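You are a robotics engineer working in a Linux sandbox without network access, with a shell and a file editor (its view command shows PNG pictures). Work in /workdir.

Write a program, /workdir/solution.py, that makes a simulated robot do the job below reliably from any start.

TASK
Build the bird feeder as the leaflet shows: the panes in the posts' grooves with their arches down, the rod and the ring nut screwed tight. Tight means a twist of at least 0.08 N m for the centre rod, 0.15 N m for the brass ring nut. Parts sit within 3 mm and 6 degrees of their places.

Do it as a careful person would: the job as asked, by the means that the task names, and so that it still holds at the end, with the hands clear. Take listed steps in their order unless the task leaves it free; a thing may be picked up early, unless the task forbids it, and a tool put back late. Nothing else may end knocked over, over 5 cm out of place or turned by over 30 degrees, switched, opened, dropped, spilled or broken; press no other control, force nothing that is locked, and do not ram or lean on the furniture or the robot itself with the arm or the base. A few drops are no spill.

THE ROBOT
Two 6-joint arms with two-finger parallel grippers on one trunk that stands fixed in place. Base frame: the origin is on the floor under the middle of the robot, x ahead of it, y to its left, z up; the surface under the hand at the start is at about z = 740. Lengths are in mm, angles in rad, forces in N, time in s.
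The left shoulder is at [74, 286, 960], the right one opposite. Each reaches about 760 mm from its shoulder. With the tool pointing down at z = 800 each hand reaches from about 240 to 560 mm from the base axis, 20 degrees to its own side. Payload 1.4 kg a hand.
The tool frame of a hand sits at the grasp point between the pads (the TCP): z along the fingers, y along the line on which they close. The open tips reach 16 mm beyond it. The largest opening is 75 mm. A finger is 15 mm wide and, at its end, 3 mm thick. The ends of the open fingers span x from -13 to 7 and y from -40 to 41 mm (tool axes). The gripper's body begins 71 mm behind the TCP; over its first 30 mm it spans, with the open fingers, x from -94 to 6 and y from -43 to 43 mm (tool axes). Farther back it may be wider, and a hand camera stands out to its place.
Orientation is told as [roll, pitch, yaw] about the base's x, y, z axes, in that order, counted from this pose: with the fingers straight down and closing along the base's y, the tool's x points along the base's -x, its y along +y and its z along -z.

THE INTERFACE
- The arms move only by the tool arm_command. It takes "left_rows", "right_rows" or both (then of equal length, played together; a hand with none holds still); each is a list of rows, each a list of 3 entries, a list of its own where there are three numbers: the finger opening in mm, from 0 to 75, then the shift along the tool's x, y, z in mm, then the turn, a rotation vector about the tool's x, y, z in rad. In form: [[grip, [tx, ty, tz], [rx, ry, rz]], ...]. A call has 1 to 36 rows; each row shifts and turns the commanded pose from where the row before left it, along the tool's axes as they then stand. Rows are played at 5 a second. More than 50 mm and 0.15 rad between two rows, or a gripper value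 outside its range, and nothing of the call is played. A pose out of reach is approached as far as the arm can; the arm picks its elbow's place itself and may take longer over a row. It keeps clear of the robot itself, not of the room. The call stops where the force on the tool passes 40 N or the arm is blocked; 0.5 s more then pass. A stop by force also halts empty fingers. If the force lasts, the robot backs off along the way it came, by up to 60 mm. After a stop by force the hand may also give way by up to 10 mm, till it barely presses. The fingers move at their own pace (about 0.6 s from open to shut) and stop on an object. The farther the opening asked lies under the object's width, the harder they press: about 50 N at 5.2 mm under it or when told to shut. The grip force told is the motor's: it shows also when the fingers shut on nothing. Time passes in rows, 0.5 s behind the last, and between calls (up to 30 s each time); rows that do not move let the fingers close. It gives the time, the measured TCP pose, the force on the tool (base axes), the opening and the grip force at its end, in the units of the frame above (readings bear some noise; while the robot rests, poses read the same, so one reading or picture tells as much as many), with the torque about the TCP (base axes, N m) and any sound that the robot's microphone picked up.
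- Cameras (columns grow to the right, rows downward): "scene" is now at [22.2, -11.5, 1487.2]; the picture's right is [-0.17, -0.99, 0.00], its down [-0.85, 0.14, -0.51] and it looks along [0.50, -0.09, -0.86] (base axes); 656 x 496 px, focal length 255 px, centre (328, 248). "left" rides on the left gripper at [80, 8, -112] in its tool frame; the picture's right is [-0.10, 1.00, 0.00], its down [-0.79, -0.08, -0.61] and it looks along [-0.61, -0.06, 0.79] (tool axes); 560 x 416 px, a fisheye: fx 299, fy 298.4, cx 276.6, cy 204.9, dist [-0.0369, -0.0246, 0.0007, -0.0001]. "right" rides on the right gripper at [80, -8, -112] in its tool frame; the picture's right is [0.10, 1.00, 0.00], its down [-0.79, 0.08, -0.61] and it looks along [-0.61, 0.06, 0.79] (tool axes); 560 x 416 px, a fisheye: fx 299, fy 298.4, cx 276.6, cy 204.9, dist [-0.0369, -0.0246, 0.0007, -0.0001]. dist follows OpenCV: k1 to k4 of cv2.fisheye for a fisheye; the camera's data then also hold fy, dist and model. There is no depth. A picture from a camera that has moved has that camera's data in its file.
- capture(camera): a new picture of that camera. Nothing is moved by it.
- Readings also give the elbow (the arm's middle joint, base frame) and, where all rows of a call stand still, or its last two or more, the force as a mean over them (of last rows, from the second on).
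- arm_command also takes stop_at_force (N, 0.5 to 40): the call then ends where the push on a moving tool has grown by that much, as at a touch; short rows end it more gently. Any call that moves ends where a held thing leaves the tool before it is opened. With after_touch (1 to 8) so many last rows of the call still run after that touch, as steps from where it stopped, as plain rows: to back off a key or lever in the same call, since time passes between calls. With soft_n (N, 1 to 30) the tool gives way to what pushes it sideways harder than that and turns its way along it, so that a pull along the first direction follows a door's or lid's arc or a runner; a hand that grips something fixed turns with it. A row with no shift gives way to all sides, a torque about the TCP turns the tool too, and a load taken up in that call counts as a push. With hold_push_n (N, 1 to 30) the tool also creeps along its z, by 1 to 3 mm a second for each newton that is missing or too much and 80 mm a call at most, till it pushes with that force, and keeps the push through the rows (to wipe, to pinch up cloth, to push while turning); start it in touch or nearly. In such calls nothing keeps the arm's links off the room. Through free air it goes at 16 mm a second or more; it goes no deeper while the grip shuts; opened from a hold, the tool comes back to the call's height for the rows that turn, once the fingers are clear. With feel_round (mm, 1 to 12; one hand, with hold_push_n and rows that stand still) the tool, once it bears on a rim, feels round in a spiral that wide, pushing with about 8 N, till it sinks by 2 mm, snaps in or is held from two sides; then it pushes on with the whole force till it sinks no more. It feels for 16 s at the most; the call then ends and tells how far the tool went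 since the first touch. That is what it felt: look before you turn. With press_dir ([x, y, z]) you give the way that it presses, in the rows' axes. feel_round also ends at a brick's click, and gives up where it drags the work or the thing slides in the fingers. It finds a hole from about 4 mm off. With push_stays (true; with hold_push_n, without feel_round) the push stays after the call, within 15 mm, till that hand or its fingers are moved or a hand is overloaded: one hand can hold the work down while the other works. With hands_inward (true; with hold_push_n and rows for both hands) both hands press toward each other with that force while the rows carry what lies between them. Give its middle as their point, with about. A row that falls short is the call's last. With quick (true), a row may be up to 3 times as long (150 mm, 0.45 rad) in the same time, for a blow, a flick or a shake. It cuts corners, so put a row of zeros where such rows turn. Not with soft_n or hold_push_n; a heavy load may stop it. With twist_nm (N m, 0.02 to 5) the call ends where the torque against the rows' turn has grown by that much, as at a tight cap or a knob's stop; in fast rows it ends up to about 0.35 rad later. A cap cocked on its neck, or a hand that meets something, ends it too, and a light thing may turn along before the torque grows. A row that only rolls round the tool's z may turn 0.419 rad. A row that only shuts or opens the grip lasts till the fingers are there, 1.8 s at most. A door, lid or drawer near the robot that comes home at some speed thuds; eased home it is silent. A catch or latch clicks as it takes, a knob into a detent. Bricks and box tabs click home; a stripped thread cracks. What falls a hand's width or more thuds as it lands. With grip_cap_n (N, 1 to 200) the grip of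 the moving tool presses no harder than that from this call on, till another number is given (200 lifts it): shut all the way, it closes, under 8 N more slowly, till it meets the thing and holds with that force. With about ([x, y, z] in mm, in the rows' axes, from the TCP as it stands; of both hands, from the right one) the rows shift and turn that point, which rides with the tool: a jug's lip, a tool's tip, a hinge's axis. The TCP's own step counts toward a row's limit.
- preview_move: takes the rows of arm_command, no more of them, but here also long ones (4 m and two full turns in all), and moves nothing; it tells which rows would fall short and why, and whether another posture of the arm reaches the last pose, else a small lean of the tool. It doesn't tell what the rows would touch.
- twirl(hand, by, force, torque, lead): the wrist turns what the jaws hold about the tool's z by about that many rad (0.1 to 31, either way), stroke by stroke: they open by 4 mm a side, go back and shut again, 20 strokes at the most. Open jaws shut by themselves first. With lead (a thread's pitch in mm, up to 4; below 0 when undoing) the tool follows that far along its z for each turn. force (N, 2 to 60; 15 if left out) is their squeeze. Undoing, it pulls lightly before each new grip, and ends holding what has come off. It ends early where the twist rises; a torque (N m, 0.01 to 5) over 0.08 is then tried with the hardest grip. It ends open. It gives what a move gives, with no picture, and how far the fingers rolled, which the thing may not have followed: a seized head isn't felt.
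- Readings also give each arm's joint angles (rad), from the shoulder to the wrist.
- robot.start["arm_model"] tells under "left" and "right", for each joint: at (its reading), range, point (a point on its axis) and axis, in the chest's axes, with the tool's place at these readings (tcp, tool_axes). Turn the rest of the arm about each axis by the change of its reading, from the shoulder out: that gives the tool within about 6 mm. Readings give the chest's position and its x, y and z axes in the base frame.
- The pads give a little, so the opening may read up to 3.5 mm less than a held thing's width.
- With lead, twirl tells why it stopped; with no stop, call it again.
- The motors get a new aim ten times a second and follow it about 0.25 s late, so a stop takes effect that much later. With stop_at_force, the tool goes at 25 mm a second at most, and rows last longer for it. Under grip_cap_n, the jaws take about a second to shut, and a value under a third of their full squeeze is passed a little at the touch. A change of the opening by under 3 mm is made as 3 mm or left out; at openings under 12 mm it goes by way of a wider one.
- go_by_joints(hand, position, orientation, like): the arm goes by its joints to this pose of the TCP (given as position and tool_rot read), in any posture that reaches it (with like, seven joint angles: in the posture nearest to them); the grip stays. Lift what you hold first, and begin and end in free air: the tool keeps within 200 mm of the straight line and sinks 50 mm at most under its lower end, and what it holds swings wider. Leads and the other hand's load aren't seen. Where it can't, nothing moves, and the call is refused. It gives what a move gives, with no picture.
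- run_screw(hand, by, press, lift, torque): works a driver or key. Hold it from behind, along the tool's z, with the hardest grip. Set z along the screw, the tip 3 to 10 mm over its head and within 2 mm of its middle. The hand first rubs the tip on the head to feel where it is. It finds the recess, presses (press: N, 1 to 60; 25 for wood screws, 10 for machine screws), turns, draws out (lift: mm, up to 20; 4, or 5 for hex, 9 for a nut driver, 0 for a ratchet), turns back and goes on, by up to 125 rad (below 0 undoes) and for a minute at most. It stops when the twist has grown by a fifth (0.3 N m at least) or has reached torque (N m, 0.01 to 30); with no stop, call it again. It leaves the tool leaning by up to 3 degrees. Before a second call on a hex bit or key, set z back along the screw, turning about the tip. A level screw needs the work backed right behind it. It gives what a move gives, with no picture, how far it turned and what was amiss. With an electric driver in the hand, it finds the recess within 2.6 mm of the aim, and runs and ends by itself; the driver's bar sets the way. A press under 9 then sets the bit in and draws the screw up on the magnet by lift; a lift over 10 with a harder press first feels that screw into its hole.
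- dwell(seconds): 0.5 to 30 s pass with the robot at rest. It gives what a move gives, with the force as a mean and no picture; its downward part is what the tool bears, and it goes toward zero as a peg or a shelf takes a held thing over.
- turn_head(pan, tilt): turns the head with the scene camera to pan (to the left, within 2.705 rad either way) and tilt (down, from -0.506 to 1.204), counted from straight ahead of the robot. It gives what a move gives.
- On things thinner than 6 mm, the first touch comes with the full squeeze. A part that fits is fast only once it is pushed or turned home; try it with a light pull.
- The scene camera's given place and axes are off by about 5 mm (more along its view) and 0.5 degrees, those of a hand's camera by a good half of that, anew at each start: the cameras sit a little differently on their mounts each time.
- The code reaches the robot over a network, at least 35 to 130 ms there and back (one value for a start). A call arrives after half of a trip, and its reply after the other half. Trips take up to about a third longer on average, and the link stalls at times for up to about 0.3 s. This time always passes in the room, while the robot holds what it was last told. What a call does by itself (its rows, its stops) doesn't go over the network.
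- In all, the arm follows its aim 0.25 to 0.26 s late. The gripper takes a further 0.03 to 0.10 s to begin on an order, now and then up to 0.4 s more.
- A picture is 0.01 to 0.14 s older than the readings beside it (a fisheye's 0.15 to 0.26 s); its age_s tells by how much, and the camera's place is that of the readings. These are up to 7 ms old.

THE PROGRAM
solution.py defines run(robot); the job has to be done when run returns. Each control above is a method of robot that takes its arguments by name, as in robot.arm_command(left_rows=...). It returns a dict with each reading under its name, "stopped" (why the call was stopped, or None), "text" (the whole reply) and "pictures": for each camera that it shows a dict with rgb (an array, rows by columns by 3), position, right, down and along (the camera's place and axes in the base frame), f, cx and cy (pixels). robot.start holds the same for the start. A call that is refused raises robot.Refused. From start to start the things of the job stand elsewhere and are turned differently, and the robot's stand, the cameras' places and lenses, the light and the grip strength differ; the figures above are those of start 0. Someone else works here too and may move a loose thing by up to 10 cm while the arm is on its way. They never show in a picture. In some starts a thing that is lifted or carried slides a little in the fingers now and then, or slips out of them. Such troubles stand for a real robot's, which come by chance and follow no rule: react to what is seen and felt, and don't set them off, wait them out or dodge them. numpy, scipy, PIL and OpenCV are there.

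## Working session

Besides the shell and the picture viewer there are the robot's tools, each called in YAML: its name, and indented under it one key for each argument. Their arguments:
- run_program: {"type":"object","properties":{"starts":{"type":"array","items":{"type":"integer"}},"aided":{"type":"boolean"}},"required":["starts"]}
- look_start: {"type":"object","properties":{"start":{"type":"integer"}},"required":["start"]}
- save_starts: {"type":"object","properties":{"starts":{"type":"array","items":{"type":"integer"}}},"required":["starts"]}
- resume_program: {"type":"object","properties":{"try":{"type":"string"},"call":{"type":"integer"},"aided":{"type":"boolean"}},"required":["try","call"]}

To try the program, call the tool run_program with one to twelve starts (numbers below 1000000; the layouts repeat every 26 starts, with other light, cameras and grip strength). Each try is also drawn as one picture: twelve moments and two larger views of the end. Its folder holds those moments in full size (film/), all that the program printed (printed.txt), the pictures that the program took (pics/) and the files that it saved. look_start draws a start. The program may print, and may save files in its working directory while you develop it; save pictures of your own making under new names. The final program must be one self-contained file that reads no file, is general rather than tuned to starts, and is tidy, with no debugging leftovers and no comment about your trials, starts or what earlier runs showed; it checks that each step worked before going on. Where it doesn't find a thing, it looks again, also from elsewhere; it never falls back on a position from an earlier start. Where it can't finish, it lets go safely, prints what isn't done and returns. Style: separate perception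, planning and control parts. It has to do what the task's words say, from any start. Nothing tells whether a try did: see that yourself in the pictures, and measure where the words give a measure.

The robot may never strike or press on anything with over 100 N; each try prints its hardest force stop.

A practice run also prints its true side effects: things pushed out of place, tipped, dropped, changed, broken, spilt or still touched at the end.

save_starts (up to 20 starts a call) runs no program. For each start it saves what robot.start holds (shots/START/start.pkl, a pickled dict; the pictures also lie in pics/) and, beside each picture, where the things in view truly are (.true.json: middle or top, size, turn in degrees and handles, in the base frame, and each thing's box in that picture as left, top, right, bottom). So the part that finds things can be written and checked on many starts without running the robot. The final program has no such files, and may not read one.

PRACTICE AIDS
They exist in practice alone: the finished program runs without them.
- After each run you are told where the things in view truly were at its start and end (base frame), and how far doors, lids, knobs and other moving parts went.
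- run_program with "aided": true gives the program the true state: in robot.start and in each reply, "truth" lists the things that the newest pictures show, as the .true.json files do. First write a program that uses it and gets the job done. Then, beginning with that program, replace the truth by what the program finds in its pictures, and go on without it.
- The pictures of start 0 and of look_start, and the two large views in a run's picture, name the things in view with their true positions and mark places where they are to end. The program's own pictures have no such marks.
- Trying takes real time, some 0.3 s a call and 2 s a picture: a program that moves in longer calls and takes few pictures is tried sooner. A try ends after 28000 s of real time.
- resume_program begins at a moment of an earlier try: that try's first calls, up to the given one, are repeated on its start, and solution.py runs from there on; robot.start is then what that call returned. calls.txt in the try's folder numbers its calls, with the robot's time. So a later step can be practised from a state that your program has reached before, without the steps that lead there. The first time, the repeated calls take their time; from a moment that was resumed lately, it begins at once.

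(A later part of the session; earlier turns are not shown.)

run_program:
  starts: [13,14,15,16,17,18,19,28,29,36,37,38]

```text
start 13: the program ran to its end; ended at 1589 s after 821 calls; force stops 0; side effects: none; picture: runs/026_start13/film.png
truly, at the start (base frame, mm): feeder base middle [435.0, 44.0, 759.0], turned -12.0 degrees; seed cone middle [564.0, -513.0, 759.0], turned 20.0 degrees; grooved post middle [416.0, -266.0, 806.0], turned 90.0 degrees; feeder pane middle [414.0, -364.0, 793.0], turned -90.0 degrees; green perch middle [276.0, -143.0, 745.0], turned -95.0 degrees; grooved post middle [462.0, -266.0, 806.0], turned 90.0 degrees; feeder pane middle [454.0, -364.0, 793.0], turned -90.0 degrees; green perch middle [653.0, -231.0, 745.0], turned -143.0 degrees; grooved post middle [508.0, -266.0, 806.0], turned 90.0 degrees; feeder pane middle [494.0, -364.0, 793.0], turned -90.0 degrees; green perch middle [652.0, -26.0, 745.0], turned 121.0 degrees; grooved post middle [554.0, -266.0, 806.0], turned 90.0 degrees; feeder pane middle [534.0, -364.0, 793.0], turned -90.0 degrees; green perch middle [658.0, -392.0, 745.0], turned -49.0 degrees; top frame middle [366.0, 250.0, 746.0], turned -71.0 degrees; blue water cup middle [561.0, 263.0, 757.0], turned -164.0 degrees
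truly, at the end (base frame, mm): feeder base middle [327.0, 1.0, 759.0], turned 0.0 degrees; green perch middle [328.0, -82.0, 786.0], turned -180.0 degrees; grooved post middle [283.0, 46.0, 815.0], turned -90.0 degrees; feeder pane middle [282.0, 1.0, 814.0], turned 90.0 degrees; grooved post middle [282.0, -44.0, 815.0], turned 0.0 degrees; green perch middle [214.0, 1.0, 786.0], turned 90.0 degrees; blue water cup middle [246.0, 0.0, 770.0], turned -77.0 degrees; feeder roof middle [327.0, 1.0, 901.0], turned -90.0 degrees; copper washer middle [327.0, 1.0, 936.0], turned -164.0 degrees; centre rod middle [327.0, 1.0, 858.0], turned -16.0 degrees; brass ring nut middle [343.0, 172.0, 753.0], turned 135.0 degrees; press block middle [345.0, 838.0, 752.0], turned 0.0 degrees
IndexError: index -1 is out of bounds for axis 0 with size 0 ['1 x nut']
calls 821 sim 1589 wait 2210 cpu 134

start 14: the program ran to its end; ended at 706 s after 339 calls; force stops 0; side effects: feeder post is still touched; picture: runs/026_start14/film.png
truly, at the start (base frame, mm): feeder base middle [502.0, 91.0, 759.0], turned -91.0 degrees; seed cone middle [351.0, -448.0, 759.0], turned -67.0 degrees; grooved post middle [416.0, -216.0, 806.0], turned 90.0 degrees; feeder pane middle [414.0, -314.0, 793.0], turned -90.0 degrees; green perch middle [737.0, -221.0, 745.0], turned -76.0 degrees; grooved post middle [462.0, -216.0, 806.0], turned 90.0 degrees; feeder pane middle [454.0, -314.0, 793.0], turned -90.0 degrees; green perch middle [683.0, -365.0, 745.0], turned 99.0 degrees; grooved post middle [508.0, -216.0, 806.0], turned 90.0 degrees; feeder pane middle [494.0, -314.0, 793.0], turned -90.0 degrees; green perch middle [563.0, -110.0, 762.0], turned -68.0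 degrees; grooved post middle [554.0, -216.0, 806.0], turned 90.0 degrees; feeder pane middle [534.0, -314.0, 793.0], turned -90.0 degrees; green perch middle [219.0, -343.0, 745.0], turned 135.0 degrees; top frame middle [276.0, 286.0, 746.0], turned 119.0 degrees; blue water cup middle [315.0, 99.0, 757.0], turned 122.0 degrees
truly, at the end (base frame, mm): feeder base middle [339.0, 79.0, 759.0], turned -90.0 degrees; seed cone middle [340.0, 79.0, 784.0], turned 121.0 degrees; grooved post middle [295.0, 124.0, 815.0], turned -90.0 degrees; feeder pane middle [414.0, -314.0, 793.0], turned -90.0 degrees; green perch middle [737.0, -221.0, 745.0], turned -76.0 degrees; grooved post middle [384.0, 33.0, 815.0], turned 89.0 degrees; feeder pane middle [454.0, -314.0, 793.0], turned -90.0 degrees; green perch middle [683.0, -365.0, 745.0], turned 99.0 degrees; grooved post middle [294.0, 34.0, 815.0], turned 0.0 degrees; feeder pane middle [494.0, -314.0, 793.0], turned -90.0 degrees; green perch middle [563.0, -110.0, 762.0], turned -68.0 degrees; grooved post middle [553.0, -216.0, 826.0], turned 91.0 degrees; feeder pane middle [534.0, -314.0, 793.0], turned -90.0 degrees; green perch middle [219.0, -343.0, 745.0], turned 135.0 degrees; top frame middle [278.0, 305.0, 746.0], turned 139.0 degrees; blue water cup middle [339.0, -4.0, 770.0], turned 4.0 degrees
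Trying again: the left arm stopped: stopped in row 9 (left hand): the held thing left the tool; the commanded pose is now the measured one
Trying again: the post wasn't seen in front of the fingers
Trying again: no free place for the post
Trying again: no free place for the post
Trying again: no free place for the post
<run_path>.Trouble: no free place for the post ['1 x post']
Trying again: no free place for the post
Trying again: no free place for the post
Trying again: no free place for the post
clear: <run_path>.Trouble: no free place for the post
calls 339 sim 706 wait 881 cpu 47

start 15: the program ran to its end; ended at 1683 s after 848 calls; force stops 0; side effects: none; picture: runs/026_start15/film.png
truly, at the start (base frame, mm): feeder base middle [362.0, 118.0, 759.0], turned 176.0 degrees; seed cone middle [583.0, -448.0, 759.0], turned -180.0 degrees; grooved post middle [416.0, -216.0, 806.0], turned 90.0 degrees; feeder pane middle [414.0, -314.0, 793.0], turned -90.0 degrees; green perch middle [261.0, -230.0, 745.0], turned 132.0 degrees; grooved post middle [462.0, -216.0, 806.0], turned 90.0 degrees; feeder pane middle [454.0, -314.0, 793.0], turned -90.0 degrees; green perch middle [463.0, -112.0, 764.0], turned -90.0 degrees; grooved post middle [508.0, -216.0, 806.0], turned 90.0 degrees; feeder pane middle [494.0, -314.0, 793.0], turned -90.0 degrees; green perch middle [640.0, -65.0, 745.0], turned -42.0 degrees; grooved post middle [554.0, -216.0, 806.0], turned 90.0 degrees; feeder pane middle [534.0, -314.0, 793.0], turned -90.0 degrees; green perch middle [619.0, -363.0, 745.0], turned -2.0 degrees; top frame middle [507.0, 346.0, 746.0], turned 16.0 degrees; blue water cup middle [531.0, 144.0, 757.0], turned 99.0 degrees
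truly, at the end (base frame, mm): feeder base middle [319.0, 50.0, 759.0], turned 180.0 degrees; feeder pane middle [274.0, 50.0, 814.0], turned 90.0 degrees; green perch middle [318.0, -32.0, 786.0], turned 180.0 degrees; green perch middle [206.0, 51.0, 786.0], turned -90.0 degrees; blue water cup middle [237.0, 51.0, 770.0], turned 39.0 degrees; feeder roof middle [319.0, 50.0, 901.0], turned -1.0 degrees; copper washer middle [318.0, 49.0, 936.0], turned 64.0 degrees; brass ring nut middle [319.0, 50.0, 963.0], turned -175.0 degrees; blue plug middle [438.0, -768.0, 749.0], turned 90.0 degrees
Trying again: the perch sticks on its way down
calls 848 sim 1683 wait 2932 cpu 129

start 16: the program ran to its end; ended at 1874 s after 889 calls; force stops 0; side effects: none; picture: runs/026_start16/film.png
truly, at the start (base frame, mm): feeder base middle [415.0, 93.0, 759.0], turned 99.0 degrees; seed cone middle [563.0, -501.0, 759.0], turned -2.0 degrees; grooved post middle [416.0, -216.0, 806.0], turned 90.0 degrees; feeder pane middle [414.0, -314.0, 793.0], turned -90.0 degrees; green perch middle [627.0, -402.0, 745.0], turned 10.0 degrees; grooved post middle [462.0, -216.0, 806.0], turned 90.0 degrees; feeder pane middle [454.0, -314.0, 793.0], turned -90.0 degrees; green perch middle [281.0, -266.0, 745.0], turned -150.0 degrees; grooved post middle [508.0, -216.0, 806.0], turned 90.0 degrees; feeder pane middle [494.0, -314.0, 793.0], turned -90.0 degrees; green perch middle [237.0, -16.0, 745.0], turned -75.0 degrees; grooved post middle [554.0, -216.0, 806.0], turned 90.0 degrees; feeder pane middle [534.0, -314.0, 793.0], turned -90.0 degrees; green perch middle [618.0, -33.0, 745.0], turned 77.0 degrees; top frame middle [399.0, 350.0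, 746.0], turned 147.0 degrees; blue water cup middle [554.0, 322.0, 757.0], turned 132.0 degrees
truly, at the end (base frame, mm): feeder base middle [334.0, 73.0, 759.0], turned 90.0 degrees; feeder pane middle [289.0, 73.0, 814.0], turned 91.0 degrees; green perch middle [334.0, 186.0, 786.0], turned 180.0 degrees; green perch middle [335.0, -40.0, 786.0], turned -180.0 degrees; grooved post middle [289.0, 118.0, 815.0], turned -93.0 degrees; grooved post middle [289.0, 28.0, 815.0], turned -1.0 degrees; green perch middle [251.0, 72.0, 786.0], turned 90.0 degrees; blue water cup middle [334.0, -9.0, 770.0], turned 21.0 degrees; feeder roof middle [334.0, 72.0, 901.0], turned -90.0 degrees; copper washer middle [334.0, 72.0, 936.0], turned 121.0 degrees; brass ring nut middle [334.0, 73.0, 963.0], turned -171.0 degrees; blue plug middle [438.0, -768.0, 749.0], turned 90.0 degrees
calls 889 sim 1874 wait 3161 cpu 135

start 17: the program ran to its end; ended at 1856 s after 953 calls; force stops 0; side effects: none; picture: runs/026_start17/film.png
truly, at the start (base frame, mm): feeder base middle [400.0, 90.0, 759.0], turned -13.0 degrees; seed cone middle [559.0, -425.0, 759.0], turned -74.0 degrees; grooved post middle [416.0, -216.0, 806.0], turned 90.0 degrees; feeder pane middle [414.0, -314.0, 793.0], turned -90.0 degrees; green perch middle [268.0, -379.0, 745.0], turned 134.0 degrees; grooved post middle [462.0, -216.0, 806.0], turned 90.0 degrees; feeder pane middle [454.0, -314.0, 793.0], turned -90.0 degrees; green perch middle [667.0, -165.0, 745.0], turned 121.0 degrees; grooved post middle [508.0, -216.0, 806.0], turned 90.0 degrees; feeder pane middle [494.0, -314.0, 793.0], turned -90.0 degrees; green perch middle [669.0, 4.0, 745.0],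 turned 36.0 degrees; grooved post middle [554.0, -216.0, 806.0], turned 90.0 degrees; feeder pane middle [534.0, -314.0, 793.0], turned -90.0 degrees; green perch middle [321.0, -118.0, 745.0], turned -61.0 degrees; top frame middle [481.0, 306.0, 746.0], turned -89.0 degrees; blue water cup middle [354.0, 260.0, 757.0], turned 56.0 degrees
truly, at the end (base frame, mm): feeder base middle [313.0, 51.0, 759.0], turned 0.0 degrees; feeder pane middle [267.0, 51.0, 814.0], turned -90.0 degrees; green perch middle [312.0, -32.0, 786.0], turned 180.0 degrees; green perch middle [200.0, 52.0, 786.0], turned 89.0 degrees; grooved post middle [267.0, 97.0, 815.0], turned -91.0 degrees; blue water cup middle [230.0, 52.0, 770.0], turned -11.0 degrees; feeder roof middle [313.0, 50.0, 901.0], turned -1.0 degrees; copper washer middle [313.0, 51.0, 936.0], turned -37.0 degrees; brass ring nut middle [313.0, 51.0, 963.0], turned 175.0 degrees; blue plug middle [438.0, -768.0, 749.0], turned 90.0 degrees
Trying again: the post sticks on its way down
Trying again: the pane doesn't come onto its line
Trying again: the perch sticks on its way down
Trying again: the nut wasn't seen in front of the fingers
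Trying again: the nut wasn't seen in front of the fingers
Trying again: the nut wasn't seen in front of the fingers
calls 953 sim 1856 wait 3241 cpu 148

start 18: the program ran to its end; ended at 1793 s after 878 calls; force stops 0; side effects: none; picture: runs/026_start18/film.png
truly, at the start (base frame, mm): feeder base middle [475.0, 43.0, 759.0], turned -93.0 degrees; seed cone middle [287.0, -416.0, 759.0], turned 90.0 degrees; grooved post middle [416.0, -266.0, 806.0], turned 90.0 degrees; feeder pane middle [414.0, -364.0, 793.0], turned -90.0 degrees; green perch middle [656.0, -317.0, 745.0], turned 58.0 degrees; grooved post middle [462.0, -266.0, 806.0], turned 90.0 degrees; feeder pane middle [454.0, -364.0, 793.0], turned -90.0 degrees; green perch middle [225.0, -237.0, 745.0], turned 127.0 degrees; grooved post middle [508.0, -266.0, 806.0], turned 90.0 degrees; feeder pane middle [494.0, -364.0, 793.0], turned -90.0 degrees; green perch middle [704.0, 35.0, 745.0], turned -44.0 degrees; grooved post middle [554.0, -266.0, 806.0], turned 90.0 degrees; feeder pane middle [534.0, -364.0, 793.0], turned -90.0 degrees; green perch middle [685.0, -152.0, 745.0], turned -43.0 degrees; top frame middle [402.0, 257.0, 746.0], turned -82.0 degrees; blue water cup middle [542.0, 218.0, 757.0], turned -76.0 degrees
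truly, at the end (base frame, mm): feeder base middle [346.0, 31.0, 759.0], turned -91.0 degrees; feeder pane middle [300.0, 31.0, 814.0], turned 90.0 degrees; grooved post middle [300.0, -14.0, 815.0], turned -1.0 degrees; green perch middle [262.0, 32.0, 786.0], turned -91.0 degrees; green perch middle [344.0, -82.0, 786.0], turned 0.0 degrees; green perch middle [347.0, 143.0, 786.0], turned 179.0 degrees; blue water cup middle [344.0, -51.0, 770.0], turned -165.0 degrees; feeder roof middle [345.0, 30.0, 901.0], turned 0.0 degrees; copper washer middle [345.0, 31.0, 936.0], turned -151.0 degrees; brass ring nut middle [346.0, 31.0, 963.0], turned -76.0 degrees; press block middle [345.0, 838.0, 752.0], turned 0.0 degrees
Trying again: the rod sticks on its way down
calls 878 sim 1793 wait 3045 cpu 140

start 19: the program ran to its end; ended at 1912 s after 999 calls; force stops 0; side effects: none; picture: runs/026_start19/film.png
truly, at the start (base frame, mm): feeder base middle [495.0, -11.0, 759.0], turned -91.0 degrees; seed cone middle [296.0, -425.0, 759.0], turned 66.0 degrees; grooved post middle [416.0, -316.0, 806.0], turned 90.0 degrees; feeder pane middle [414.0, -414.0, 793.0], turned -90.0 degrees; green perch middle [688.0, -473.0, 745.0], turned 31.0 degrees; grooved post middle [462.0, -316.0, 806.0], turned 90.0 degrees; feeder pane middle [454.0, -414.0, 793.0], turned -90.0 degrees; green perch middle [659.0, -302.0, 745.0], turned -23.0 degrees; grooved post middle [508.0, -316.0, 806.0], turned 90.0 degrees; feeder pane middle [494.0, -414.0, 793.0], turned -90.0 degrees; green perch middle [304.0, 2.0, 745.0], turned -124.0 degrees; grooved post middle [554.0, -316.0, 806.0], turned 90.0 degrees; feeder pane middle [534.0, -414.0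, 793.0], turned -90.0 degrees; green perch middle [669.0, -127.0, 745.0], turned 115.0 degrees; top frame middle [421.0, 226.0, 746.0], turned -116.0 degrees; blue water cup middle [648.0, 6.0, 757.0], turned -49.0 degrees
truly, at the end (base frame, mm): feeder base middle [344.0, -7.0, 759.0], turned -91.0 degrees; feeder pane middle [299.0, -5.0, 814.0], turned 89.0 degrees; green perch middle [346.0, 106.0, 786.0], turned 178.0 degrees; grooved post middle [297.0, -50.0, 815.0], turned 0.0 degrees; green perch middle [261.0, -5.0, 786.0], turned -92.0 degrees; green perch middle [341.0, -119.0, 786.0], turned 179.0 degrees; blue water cup middle [342.0, -88.0, 770.0], turned -11.0 degrees; feeder roof middle [344.0, -7.0, 901.0], turned -1.0 degrees; copper washer middle [344.0, -7.0, 936.0], turned -5.0 degrees; brass ring nut middle [344.0, -7.0, 963.0], turned -76.0 degrees; press block middle [345.0, 788.0, 752.0], turned 0.0 degrees; yellow grip middle [458.0, 768.0, 762.0], turned -90.0 degrees; press block middle [345.0, 843.0, 752.0], turned 0.0 degrees
Trying again: the cup wasn't seen in front of the fingers
Trying again: the post wasn't seen in front of the fingers
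Trying again: the post wasn't seen in front of the fingers
calls 999 sim 1912 wait 3504 cpu 143

start 28: the program ran to its end; ended at 1969 s after 1060 calls; force stops 0; side effects: none; picture: runs/026_start28/film.png
truly, at the start (base frame, mm): feeder base middle [487.0, 2.0, 759.0], turned -91.0 degrees; seed cone middle [320.0, -343.0, 759.0], turned -18.0 degrees; grooved post middle [416.0, -316.0, 806.0], turned 90.0 degrees; feeder pane middle [414.0, -414.0, 793.0], turned -90.0 degrees; green perch middle [616.0, -105.0, 745.0], turned 73.0 degrees; grooved post middle [462.0, -316.0, 806.0], turned 90.0 degrees; feeder pane middle [454.0, -414.0, 793.0], turned -90.0 degrees; green perch middle [238.0, -95.0, 745.0], turned 102.0 degrees; grooved post middle [508.0, -316.0, 806.0], turned 90.0 degrees; feeder pane middle [494.0, -414.0, 793.0], turned -90.0 degrees; green perch middle [688.0, -294.0, 745.0], turned -94.0 degrees; grooved post middle [554.0, -316.0, 806.0], turned 90.0 degrees; feeder pane middle [534.0, -414.0, 793.0], turned -90.0 degrees; green perch middle [338.0, -56.0, 745.0], turned -82.0 degrees; top frame middle [382.0, 213.0, 746.0], turned -77.0 degrees; blue water cup middle [545.0, 277.0, 757.0], turned 27.0 degrees
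truly, at the end (base frame, mm): feeder base middle [341.0, -5.0, 759.0], turned -91.0 degrees; grooved post middle [297.0, 41.0, 815.0], turned -93.0 degrees; feeder pane middle [295.0, -4.0, 814.0], turned 89.0 degrees; green perch middle [258.0, -4.0, 786.0], turned -91.0 degrees; grooved post middle [295.0, -49.0, 815.0], turned -1.0 degrees; green perch middle [342.0, 108.0, 786.0], turned -1.0 degrees; green perch middle [339.0, -117.0, 786.0], turned 179.0 degrees; blue water cup middle [342.0, 76.0, 770.0], turned -50.0 degrees; feeder roof middle [341.0, -5.0, 901.0], turned 179.0 degrees; copper washer middle [341.0, -5.0, 936.0], turned -4.0 degrees; brass ring nut middle [341.0, -5.0, 963.0], turned -77.0 degrees; press block middle [345.0, 788.0, 752.0], turned 0.0 degrees; yellow grip middle [458.0, 768.0, 762.0], turned -90.0 degrees; press block middle [345.0, 843.0, 752.0], turned 0.0 degrees
calls 1060 sim 1969 wait 3719 cpu 139

start 29: the program ran to its end; ended at 1530 s after 769 calls; force stops 0; side effects: none; picture: runs/026_start29/film.png
truly, at the start (base frame, mm): feeder base middle [515.0, -60.0, 759.0], turned 9.0 degrees; seed cone middle [713.0, -344.0, 759.0], turned -32.0 degrees; grooved post middle [416.0, -366.0, 806.0], turned 90.0 degrees; feeder pane middle [414.0, -464.0, 793.0], turned -90.0 degrees; green perch middle [742.0, -83.0, 745.0], turned -70.0 degrees; grooved post middle [462.0, -366.0, 806.0], turned 90.0 degrees; feeder pane middle [454.0, -464.0, 793.0], turned -90.0 degrees; green perch middle [277.0, -530.0, 745.0], turned 161.0 degrees; grooved post middle [508.0, -366.0, 806.0], turned 90.0 degrees; feeder pane middle [494.0, -464.0, 793.0], turned -90.0 degrees; green perch middle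 [723.0, -208.0, 745.0], turned 167.0 degrees; grooved post middle [554.0, -366.0, 806.0], turned 90.0 degrees; feeder pane middle [534.0, -464.0, 793.0], turned -90.0 degrees; green perch middle [227.0, -237.0, 745.0], turned 178.0 degrees; top frame middle [362.0, 142.0, 746.0], turned -74.0 degrees; blue water cup middle [306.0, 28.0, 757.0], turned -57.0 degrees
truly, at the end (base frame, mm): feeder base middle [334.0, -2.0, 759.0], turned 0.0 degrees; grooved post middle [289.0, 43.0, 815.0], turned -93.0 degrees; green perch middle [447.0, -2.0, 786.0], turned -90.0 degrees; grooved post middle [288.0, -47.0, 815.0], turned -1.0 degrees; feeder pane middle [333.0, 42.0, 814.0], turned 0.0 degrees; green perch middle [334.0, -85.0, 786.0], turned -180.0 degrees; grooved post middle [379.0, 43.0, 815.0], turned 178.0 degrees; green perch middle [221.0, -3.0, 786.0], turned 91.0 degrees; green perch middle [333.0, 80.0, 786.0], turned 180.0 degrees; top frame middle [334.0, -2.0, 871.0], turned 180.0 degrees; blue water cup middle [251.0, -3.0, 770.0], turned 94.0 degrees; blue water cup middle [416.0, -2.0, 770.0], turned 40.0 degrees; feeder roof middle [333.0, -3.0, 907.0], turned -130.0 degrees; copper washer middle [592.0, 297.0, 745.0], turned -70.0 degrees; centre rod middle [334.0, -2.0, 858.0], turned 1.0 degrees; brass ring nut middle [620.0, 447.0, 753.0], turned -161.0 degrees
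Trying again: the fingers shut to 4 mm on the perch
Trying again: the perch wasn't seen in front of the fingers
Trying again: the left arm stopped: stopped in row 6 (left hand): the held thing left the tool; the commanded pose is now the measured one
Trying again: the roof is out of reach
Trying again: the roof is out of reach
<run_path>.Trouble: the roof is out of reach ['1 x roof']
calls 769 sim 1530 wait 2111 cpu 151

start 36: the program ran to its end; ended at 2219 s after 1128 calls; force stops 0; side effects: none; picture: runs/026_start36/film.png
truly, at the start (base frame, mm): feeder base middle [539.0, -44.0, 759.0], turned 85.0 degrees; seed cone middle [677.0, -559.0, 759.0], turned 52.0 degrees; grooved post middle [416.0, -366.0, 806.0], turned 90.0 degrees; feeder pane middle [414.0, -464.0, 793.0], turned -90.0 degrees; green perch middle [625.0, -439.0, 745.0], turned -16.0 degrees; grooved post middle [462.0, -366.0, 806.0], turned 90.0 degrees; feeder pane middle [454.0, -464.0, 793.0], turned -90.0 degrees; green perch middle [797.0, -257.0, 745.0], turned -93.0 degrees; grooved post middle [508.0, -366.0, 806.0], turned 90.0 degrees; feeder pane middle [494.0, -464.0, 793.0], turned -90.0 degrees; green perch middle [246.0, -319.0, 745.0], turned -132.0 degrees; grooved post middle [554.0, -366.0, 806.0], turned 90.0 degrees; feeder pane middle [534.0, -464.0, 793.0], turned -90.0 degrees; green perch middle [292.0, -500.0, 745.0], turned -87.0 degrees; top frame middle [459.0, 163.0, 746.0], turned -86.0 degrees; blue water cup middle [292.0, 105.0, 757.0], turned 62.0 degrees
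truly, at the end (base frame, mm): feeder base middle [337.0, 3.0, 759.0], turned 91.0 degrees; grooved post middle [291.0, 47.0, 815.0], turned -87.0 degrees; feeder pane middle [293.0, 1.0, 814.0], turned 91.0 degrees; green perch middle [334.0, 116.0, 786.0], turned 1.0 degrees; green perch middle [340.0, -109.0, 786.0], turned -179.0 degrees; grooved post middle [293.0, -43.0, 815.0], turned 0.0 degrees; green perch middle [254.0, 1.0, 786.0], turned 91.0 degrees; blue water cup middle [339.0, -79.0, 770.0], turned 29.0 degrees; blue water cup middle [335.0, 85.0, 770.0], turned -9.0 degrees; feeder roof middle [337.0, 3.0, 901.0], turned -89.0 degrees; copper washer middle [337.0, 4.0, 936.0], turned 55.0 degrees; centre rod middle [337.0, 3.0, 858.0], turned 2.0 degrees; brass ring nut middle [337.0, 3.0, 963.0], turned 98.0 degrees; press block middle [345.0, 738.0, 752.0], turned 0.0 degrees; press block middle [345.0, 793.0, 752.0], turned 0.0 degrees; yellow grip middle [458.0, 718.0, 762.0], turned -90.0 degrees
calls 1128 sim 2219 wait 4078 cpu 152

start 37: the program ran to its end; ended at 1554 s after 756 calls; force stops 0; side effects: feeder perch is still touched; picture: runs/026_start37/film.png
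truly, at the start (base frame, mm): feeder base middle [462.0, 135.0, 759.0], turned 89.0 degrees; seed cone middle [310.0, -275.0, 759.0], turned -149.0 degrees; grooved post middle [416.0, -166.0, 806.0], turned 90.0 degrees; feeder pane middle [414.0, -264.0, 793.0], turned -90.0 degrees; green perch middle [325.0, -97.0, 745.0], turned 138.0 degrees; grooved post middle [462.0, -166.0, 806.0], turned 90.0 degrees; feeder pane middle [454.0, -264.0, 793.0], turned -90.0 degrees; green perch middle [506.0, -397.0, 745.0], turned 122.0 degrees; grooved post middle [508.0, -166.0, 806.0], turned 90.0 degrees; feeder pane middle [494.0, -264.0, 793.0], turned -90.0 degrees; green perch middle [307.0, 180.0, 745.0], turned -71.0 degrees; grooved post middle [554.0, -166.0, 806.0], turned 90.0 degrees; feeder pane middle [534.0, -264.0, 793.0], turned -90.0 degrees; green perch middle [691.0, -139.0, 745.0], turned 9.0 degrees; top frame middle [366.0, 375.0, 746.0], turned -31.0 degrees; blue water cup middle [582.0, 399.0, 757.0], turned -151.0 degrees
truly, at the end (base frame, mm): feeder base middle [336.0, 129.0, 759.0], turned 89.0 degrees; grooved post middle [291.0, 175.0, 815.0], turned -91.0 degrees; feeder pane middle [291.0, 129.0, 814.0], turned -91.0 degrees; green perch middle [335.0, 16.0, 786.0], turned 180.0 degrees; grooved post middle [380.0, 84.0, 815.0], turned 89.0 degrees; feeder pane middle [335.0, 84.0, 814.0], turned 180.0 degrees; green perch middle [252.0, 130.0, 786.0], turned -91.0 degrees; grooved post middle [290.0, 84.0, 815.0], turned -1.0 degrees; feeder pane middle [381.0, 128.0, 814.0], turned -91.0 degrees; green perch middle [337.0, 241.0, 786.0], turned -1.0 degrees; feeder pane middle [335.0, 174.0, 814.0], turned -1.0 degrees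; green perch middle [433.0, -112.0, 850.0], turned 134.0 degrees; top frame middle [336.0, 129.0, 871.0], turned 0.0 degrees; blue water cup middle [334.0, 47.0, 770.0], turned -103.0 degrees; blue water cup middle [337.0, 210.0, 770.0], turned 94.0 degrees; feeder roof middle [448.0, 602.0, 770.0], turned -4.0 degrees
Trying again: the perch wasn't seen in front of the fingers
Trying again: the pane sticks on its way down
Trying again: the perch sticks on its way down
Trying again: the right arm stopped: stopped in row 4 (right hand): the held thing left the tool; the commanded pose is now the measured one
Trying again: the fingers shut to 0 mm on the perch
Trying again: the fingers shut to 0 mm on the perch
Trying again: the fingers shut to 0 mm on the perch
<run_path>.Trouble: the fingers shut to 0 mm on the perch ['1 x perch']
Trying again: no free place for the perch
Trying again: no free place for the perch
Trying again: no free place for the perch
clear: <run_path>.Trouble: no free place for the perch
calls 756 sim 1554 wait 2186 cpu 150

start 38: the program ran to its end; ended at 134 s after 52 calls; force stops 0; side effects: feeder perch is still touched; picture: runs/026_start38/film.png
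truly, at the start (base frame, mm): feeder base middle [540.0, 94.0, 759.0], turned -90.0 degrees; seed cone middle [306.0, -241.0, 759.0], turned 171.0 degrees; grooved post middle [466.0, -216.0, 806.0], turned 90.0 degrees; feeder pane middle [464.0, -314.0, 793.0], turned -90.0 degrees; green perch middle [369.0, -128.0, 745.0], turned -101.0 degrees; grooved post middle [512.0, -216.0, 806.0], turned 90.0 degrees; feeder pane middle [504.0, -314.0, 793.0], turned -90.0 degrees; green perch middle [663.0, 96.0, 745.0], turned 85.0 degrees; grooved post middle [558.0, -216.0, 806.0], turned 90.0 degrees; feeder pane middle [544.0, -314.0, 793.0], turned -90.0 degrees; green perch middle [556.0, -112.0, 764.0], turned -90.0 degrees; grooved post middle [604.0, -216.0, 806.0], turned 90.0 degrees; feeder pane middle [584.0, -314.0, 793.0], turned -90.0 degrees; green perch middle [751.0, -92.0, 745.0], turned 122.0 degrees; top frame middle [544.0, 310.0, 746.0], turned -93.0 degrees; blue water cup middle [728.0, 76.0, 757.0], turned 73.0 degrees
truly, at the end (base frame, mm): feeder base middle [540.0, 94.0, 759.0], turned -90.0 degrees; seed cone middle [306.0, -241.0, 759.0], turned 171.0 degrees; grooved post middle [466.0, -216.0, 806.0], turned 90.0 degrees; feeder pane middle [464.0, -314.0, 793.0], turned -90.0 degrees; green perch middle [501.0, -85.0, 762.0], turned -106.0 degrees; grooved post middle [512.0, -216.0, 806.0], turned 90.0 degrees; feeder pane middle [504.0, -314.0, 793.0], turned -90.0 degrees; green perch middle [668.0, 113.0, 745.0], turned 88.0 degrees; grooved post middle [558.0, -216.0, 806.0], turned 90.0 degrees; feeder pane middle [544.0, -314.0, 793.0], turned -90.0 degrees; green perch middle [606.0, 128.0, 850.0], turned 58.0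 degrees; grooved post middle [604.0, -216.0, 806.0], turned 90.0 degrees; feeder pane middle [584.0, -314.0, 793.0], turned -90.0 degrees; green perch middle [751.0, -92.0, 745.0], turned 122.0 degrees; top frame middle [544.0, 310.0, 746.0], turned -93.0 degrees; blue water cup middle [728.0, 76.0, 757.0], turned 73.0 degrees
Trying again: the left arm stopped: stopped in row 11 (left hand): the held thing left the tool; the commanded pose is now the measured one
Trying again: no free place for the perch
Trying again: no free place for the perch
<run_path>.Trouble: no free place for the perch ['1 x rod']
Trying again: no free place for the perch
Trying again: no free place for the perch
Trying again: no free place for the perch
clear: <run_path>.Trouble: no free place for the perch
calls 52 sim 134 wait 148 cpu 25
```

```bash
cd /workdir; tail -32 runs/026_start13/dev.txt | cut -c1-160 | grep -v '^ *[~^]*$'; cat tmp/lg.sh
```

```text
  File "solution.py", line 2926, in build
    self.insist(self.install, kind)
  File "solution.py", line 3040, in insist
    _insist(self,action,*a); save(self,a[0].name if a else 'step')
  File "solution.py", line 2799, in insist
    return action(*arguments)
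  File "solution.py", line 2985, in g
    try: r=f(self,*a,**k)
  File "solution.py", line 2918, in install
    screwer.start(fitter.place(fitter.height()))
  File "solution.py", line 2985, in g
    try: r=f(self,*a,**k)
  File "solution.py", line 2722, in start
    self.driver.follow(arm, postures, 30, self.PUSH)
  File "solution.py", line 2235, in follow
    self.play(arm, np.vstack([rows, rows[-1]]), **options)
IndexError: index -1 is out of bounds for axis 0 with size 0
 816 1574.9  CHECKPOINT failed
 816 1574.9  put_down left [326.6 161.4 752.4]
 818 1582.9    glide off [0.6 1.7 1.1] [-2.  0.  6.]
 818 1582.9   let_go left 26.20 14
 819 1583.9     grip (40.20) left tcp[336.9 172.5 759.9] gap40.2 F 0.2 M -0.04 0.0 spring 0.03
 820 1585.3     glide off [2.7 0.4 2.1] [-3. -6.  7.]
#!/bin/bash
# lg.sh RUN FROM TO [extra exclude]
awk -v a=$2 -v b=$3 '$1+0>=a && $1+0<=b' /workdir/runs/$1/dev.txt | grep -v "fit \(post rack\|pane rack\|perch block\|rod block\)\|glide off" | grep -v "${4:-XXXX}" | sed -E 's/^ *([0-9]+) +[0-9.]+ +/\1 /; s/ +/ /g; s/\[ /[/g; s/\.( |\])/\1/g' | cut -c1-120
```

```bash
cd /workdir; cat src/f_world.py
```

```text
class Thing(Node):
    """A part or a holder. It has to be lifted by depth to come free; seat is its place once it is built in."""

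    def __init__(self, kind, t, parent=None, depth=0.0):
        super().__init__(t, parent, kind.shape, kind.name)
        self.kind, self.depth, self.seat = kind, depth, None

    def middle(self):
        return carry(self.world(), self.shape.middle)


class World:
    """The robot and the things as far as they are known, and how pictures improve on that."""

    SLACK = vec(0.15, 0.15, 0.15, 0.001, 0.001, 0.001)
    PLAY = vec(0.6, 0.6, 0.6, 0.0025, 0.0025, 0.0025)
    SLIP = vec(7, 0.3, 7, 0.02, 0.2, 0.02)
    NUDGE = vec(4, 4, 0.5, 0, 0, 0.03)
    ASTRAY = vec(10, 10, 10, 0.04, 0.04, 0.04)

    def __init__(self, start):
        self.estimate, self.things, self.zones, self.sides, self.refuted = Estimate(), [], [], None, []
        self.left, self.right = self.arms = [Arm(name, start) for name in ("left", "right")]
        self.plate = Node(pose(), None, plate_shape(), "plate")
        self.head = Node(camera_pose(start["pictures"]["scene"]))
        self.head_camera = Node(pose(), self.head)
        self.estimate.doubt(self.head_camera, (5, 5, 8, 0.009, 0.009, 0.009))
        for arm in self.arms:
            self.doubt_links(arm)
            self.estimate.doubt(arm.tool, self.PLAY)
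            self.estimate.doubt(arm.camera, (2.2, 2.2, 2.2, 0.004, 0.004, 0.004))
            view = self.view(arm.name, start["pictures"][arm.name])
            for finger in arm.fingers:
                self.measure(view, finger)

    def doubt_links(self, arm, share=1.0):
        for i, (link, axis) in enumerate(zip(arm.links, arm.axes)):
            turns = (0.003 if i else 0.013) + 0.03 * np.abs(axis)
            self.estimate.doubt(link, share * np.r_[(0.5, 0.5, 0.5) if i else (6, 4, 2), turns])

    def read(self, reply):
        for arm in self.arms:
            before = arm.q
            arm.read(reply)
            moved = np.abs(arm.q - before).max()
            if moved > 0.003:
                self.estimate.fade(arm.tool, arm.nominal[6], 0.85 * math.exp(-moved / 0.4), self.PLAY)
            if arm.held and arm.gap < 0.45 * arm.pinch:
                self.lose(arm.held)

    def view(self, name, picture):
        if name == "scene":
            self.head.t = camera_pose(picture)
            return View(picture, self.head_camera)
        return View(picture, (self.left if name == "left" else self.right).camera)

    def other(self, arm):
        return self.left if arm is self.right else self.right

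    def holder(self, thing):
        return next((arm for arm in self.arms if arm.held is thing), None)

    def of_kind(self, *kinds):
        return [thing for thing in self.things if thing.kind in kinds]

    @property
    def base(self):
        return self.of_kind(BASE)[0]

    def lay(self, thing, t, spread, twist):
        """Takes a thing to lie at pose t, give or take a level shift and a turn round the upright."""
        thing.t, thing.parent, thing.depth = t, None, 0.0
        level = pose(thing.shape.middle, t[:3, :3].T)
        self.estimate.doubt(thing, (spread, spread, 0.1, 0.001, 0.001, twist), True, level)
        if t[2, 2] < 0.9:
            self.estimate.doubt(thing, (0.3, 0.3, 0.3, 0.03, 0.01, 0.03), axes=pose(thing.shape.middle))

    def lose(self, thing):
        """Takes a thing to lie somewhere under where it was."""
        for arm in self.arms:
            arm.held = None if arm.held is thing else arm.held
        rest = thing.kind.rests[0][0]
        x, y, _ = thing.middle() - carry(rest, thing.shape.middle)
        self.lay(thing, shift(x, y, TABLE) @ rest, 40.0, 1.0)

    def forget(self, thing):
        self.things.remove(thing)
        self.refuted.append((thing.kind, thing.middle()))

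    def stand(self, thing, holder, t, depth, lean=0.02):
        """Takes a thing to stand in a holder, with some play; a post stands upright on its shoulder."""
        thing.t, thing.parent, thing.depth = t, holder, depth
        lean, twist = (0.002, 0.06) if thing.kind is POST and holder.kind is BASE else (lean, 0.03)
        self.estimate.doubt(thing, (0.7, 0.7, 0.4, lean, lean, twist), True)

    def grasped(self, hold, thing):
        """Takes in that a hand has shut on a thing: the pads have centred it and turned it square to them."""
        self.estimate.rehang(thing, hold.arm.tool)
        slip = offset(hold.grasp, inv(thing.t)) * (1, 0, 1, 0, 1, 0)
        thing.t = inv(hold.grasp @ step(slip))
        self.estimate.doubt(thing, (1.2, 0.6, 1.2, 0.02, 0.04, 0.03), True, inv(thing.t))
        hold.arm.held, hold.arm.pinch = thing, hold.arm.gap

    def free_seats(self, kind):
        return [seat for seat in SEATS[kind] if not any(thing.seat is seat for thing in self.things)]

    def misfit(self, thing, seat):
        """How far the middle of a thing is from where it belongs in a seat, and how far it leans."""
        t = inv(seat) @ relative(thing, self.base)
        return carry(t, thing.shape.middle) - thing.shape.middle, angle_between(t[:3, 2], Z)

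    def sits(self, thing, seat):
        way, lean = self.misfit(thing, seat)
        return norm(way) < 2.7 and lean < 0.09

    def unsure(self, node, reference=None):
        """How far a node may be from where it is thought to be."""
        return math.sqrt(np.linalg.eigvalsh(self.estimate.spread(node, reference)[:3, :3])[-1])

    def solids(self):
        return self.things + [self.plate] + self.left.body + self.right.body

    def blinds(self):
        """All that may hide a thing from a camera."""
        return [node for node in self.solids() if node.name != "camera"]

    def try_fit(self, view, thing, extra=0.0, start=None):
        """Fits a thing in a view, within what is known of it and an extra covariance: gives a Sighting.

        With start, a pose at which it already lies on its edges, there is no wide search.
        """
        others = self.blinds()
        before = self.estimate.spread(thing, view.node) + np.diag(self.SLACK ** 2) + extra
        belief = Belief(thing, before)
        reach, twist = pixel_doubt(view, thing, before)
        if start is not None:
            thing.t, reach = start, 0
        elif reach > 4:
            turns = np.linspace(-twist, twist, 2 * int(twist / 0.03) + 1) if twist > 0.03 else (0.0,)
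            slide_into_place(view, thing, belief, others, min(round(reach), 36), turns)
        trace = fit(view, thing, belief, others, (7, 5, 3, 2) if reach > 8 else (4, 3, 2))
        shares, t, change = (trace.share(), trace.fair_share()), thing.t, offset(belief.mean, thing.t)
        thing.t = belief.mean
        return Sighting(len(trace.points), *shares, change @ belief.weight @ change, reach, t,
                        (thing, view.node, before, change, belief.covariance))

    def rival(self, view, thing, poses):
        """Which of some other poses of a thing suits a view best: by how much better than its own, and as fitted."""
        t, sightings = thing.t, []
        for each in [t, *poses]:
            thing.t = each
            sightings.append(self.try_fit(view, thing, np.diag(self.SLACK ** 2) * 20, each))
        thing.t = t
        best = max(sightings[1:], key=worth)
        return (worth(best) - worth(sightings[0])) * (best.share > 0.5), best.t

    def measure(self, view, thing, least=0.5, wider=None, axes=None, start=None):
        """Improves the estimate by a thing's edges in a view; tells whether the thing was seen.

        With wider, a spread along and round its axes or those of a pose in its frame, it may have moved unnoticed.
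        """
        seen = self.try_fit(view, thing, start=start)
        if wider is not None and seen.count > 20 and (seen.fair < 0.65 or seen.surprise > 20):
            root = (np.eye(6) if axes is None else adjoint(axes)) * wider
            moved = self.try_fit(view, thing, root @ root.T)
            better = moved.fair > seen.fair + (-0.03 if seen.surprise > 20 else 0.2)
            if better and moved.count >= 25 and moved.share > max(least, 0.5) and moved.surprise < 30:
                self.estimate.doubt(thing, wider, axes=axes)
                seen = moved
        if seen.share < least or seen.surprise > 40:
            return False
        self.estimate.learn(*seen.result)
        return True

    def measure_held(self, view, thing):
        """Measures a thing that may have turned in the fingers, or slid down between them."""
        if self.try_fit(view, thing).fair < 0.72:
            down = unit(thing.parent.world()[2, :3] * (-1, 0, -1))
            gain, t = self.rival(view, thing, moved_by(thing.t, np.outer(range(3, 22, 3), down)))
            if gain > (16 if thing.kind is ROD else 12):
                thing.t = t
                self.estimate.doubt(thing, 0.3 * self.SLIP, axes=inv(t))
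        return self.measure(view, thing, 0.4, self.SLIP, inv(thing.t))

    def take_bearings(self, view, arm):
        """Corrects an arm's errors by the firm things that its camera shows; gives those."""
        marks = self.of_kind(BASE)
        if marks and not self.measure(view, marks[0], wider=self.NUDGE):
            seen = self.try_fit(view, marks[0], np.diag(self.ASTRAY ** 2))
            if seen.count > 150 and seen.share > 0.75:
                self.doubt_links(arm, 0.5)
                self.estimate.doubt(marks[0], self.NUDGE)
            if seen.count <= 150 or seen.share <= 0.75 or not self.measure(view, marks[0]):
                marks = []
        marks += [thing for thing in self.of_kind(FRAME, ROOF) if thing.seat is not None and self.measure(view, thing, 0.6)]
        for holder in sorted(self.of_kind(PERCH_BLOCK, *STOCK), key=lambda thing: -len(thing.shape.edges)):
            seen = self.try_fit(view, holder)
            plain = seen.share > 0.6 if seen.reach < 8 else seen.share > 0.8 and (seen.count > 90 or marks)
            if plain and seen.surprise < 25:
                self.estimate.learn(*seen.result)
                marks.append(holder)
        return marks


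Sighting = collections.namedtuple("Sighting", "count share fair surprise reach t result")


def worth(sighting):
    """How much a fit speaks for a pose, counted in edge points."""
    return 50 * sighting.fair + sighting.share * (sighting.count + 6) - sighting.count / 2


def pixel_doubt(view, thing, covariance):
    """How far, in pixels, a thing may show from where it is expected, and how far turned."""
    t, middle = thing.world(), thing.shape.middle
    sight = carry(inv(t), view.eye()) - middle
    moves = adjoint(pose(-middle))
    covariance = moves @ covariance @ moves.T
    across = np.eye(3) - np.outer(unit(sight), unit(sight))
    slide = math.sqrt(np.linalg.eigvalsh(across @ covariance[:3, :3] @ across)[-1])
    twist = math.sqrt(unit(sight) @ covariance[3:, 3:] @ unit(sight))
    return 3 * slide * view.focal[0] / norm(sight), min(3 * twist, 0.3)
```

```bash
cd /workdir; tmp/lg.sh 026_start13 790 816 "fit+* \(base\|roof\|frame\|rod\)" | head -60; grep -n "def paced" -A16 src/i_route.py
```

```text
790 fit washer R n40 sh0.87/0.92 su2 d[0.3 0.9 0.3][-0 0 0]
791 fit washer L n46 sh0.73/0.77 su4 d[0 -1.3 0.4][-4 -3 -0]
791 -> None h 0.6 err[-0.23 -0.05][-5 -3 -0] bias[-1 1.5 1.5]
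791 CHECKPOINT washer
791 install nut
791 bring nut ([0 0 200])
791 find nut left
794 fit nut L n82 sh0.64/0.64 su5 d[-3.7 -0.4 -12.1][-35 -151 -17]
794 fit nut L n82 sh0.64/0.64 su5 d[-3.7 -0.4 -12.1][-35 -151 -17]
794 take left[0 10 13]z[0 -0.99 -0.17] nut
794 close_on left[0 10 13]z[0 -0.99 -0.17] nut
796 fit nut L n90 sh0.70/0.69 su3 d[-0.1 -0.2 -1.3][12 3 6]
799 grip (0,200.00) left tcp[478.6 372.9 760.4] gap25.2 F 59.0 M 0.0 -0.01 spring 0.01
801 fit nut L n72 sh0.78/0.78 su2 d[-0.3 -1.1 0.6][1 -1 -15]
801 fit nut L n72 sh0.78/0.78 su2 d[-0.3 -1.1 0.6][1 -1 -15]
801 approach
803 fit nut L n72 sh0.77/0.76 su1 d[-0.1 -0.3 0.1][0 -1 -1]
803 fit nut L n72 sh0.77/0.76 su1 d[-0.1 -0.3 0.1][0 -1 -1]
805 fit nut R n20 sh0.54/0.60 su2 d[-0 2 -0.6][-8 -1 0]
805 fit nut R n20 sh0.54/0.60 su2 d[-0 2 -0.6][-8 -1 0]
805 -> None h 39.7 err[-1.21 2.28][10 -10 -3] bias[0 0 0]
805 descend 28.50
806 -> None h 26.4 err[-0.86 1.08][-2 -0 -7] bias[0.5 -0.6 0 ]
806 align 13.50 [0 0]
808 fit nut L n57 sh0.70/0.72 su5 d[0 -1.2 0.2][3 -0 -2]
808 fit nut L n57 sh0.70/0.72 su5 d[0 -1.2 0.2][3 -0 -2]
809 fit nut R n43 sh0.69/0.70 su3 d[0 0.9 -0.2][4 -0 1]
809 fit nut R n43 sh0.69/0.70 su3 d[0 0.9 -0.2][4 -0 1]
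811 fit nut L n65 sh0.72/0.73 su2 d[0 -0.4 0.2][0 1 -2]
811 fit nut L n65 sh0.72/0.73 su2 d[0 -0.4 0.2][0 1 -2]
812 fit nut R n42 sh0.69/0.70 su8 d[0 1.1 -0.3][1 -0 1]
812 fit nut R n42 sh0.69/0.70 su8 d[0 1.1 -0.3][1 -0 1]
812 -> None h 13.9 err[-0.32 0.33][-4 2 -2] bias[0.2 -0.1 0.3]
812 probe 11.00
814 -> True h 9.4 err[-0.54 0.26][-13 2 3] bias[0.2 -0.1 0.3]
814 descend 6.00
815 -> None h 7.2 err[-0.08 -0.53][-13 -0 4] bias[0.2 0.2 0.3]
815 start [0.2 0.5 207.2]
816 Traceback (most recent call last):
816 CHECKPOINT failed
816 put_down left [326.6 161.4 752.4]
149:def paced(arm, postures, top):
150-    """The postures, a row apart, that run along a dense path from rest to rest, at up to top mm a row."""
151-    tools = arm.forward(postures, nominal=True)
152-    turns = np.linalg.norm(np.diff(tools[:, :3, :3], axis=0), axis=(1, 2)) / math.sqrt(2)
153-    way = np.r_[0, np.cumsum(np.maximum(np.linalg.norm(np.diff(tools[:, :3, 3], axis=0), axis=1), 330 * turns) + 1e-6)]
154-    s = np.linspace(0, way[-1], 200)
155-    top = np.interp(s, way, np.broadcast_to(top, way.shape))
156-    speed = np.sqrt((top[None] ** 2 + 30 * np.abs(s[:, None] - s)).min(1))
157-    speed = np.minimum(speed, np.sqrt(30 * np.minimum(s, way[-1] - s) + 25))
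158-    time = np.r_[0, np.cumsum(np.diff(s) * 2 / (speed[1:] + speed[:-1]))]
159-    at = np.interp(np.linspace(0, time[-1], math.ceil(time[-1]) + 1)[1:], time, s)
160-    return np.stack([np.interp(at, way, column) for column in postures.T], 1)
161-
162-
163-def straight(arm, a, b):
164-    """The dense path of postures that takes the tool straight from pose a to pose b."""
165-    way = offset(a, b)
```

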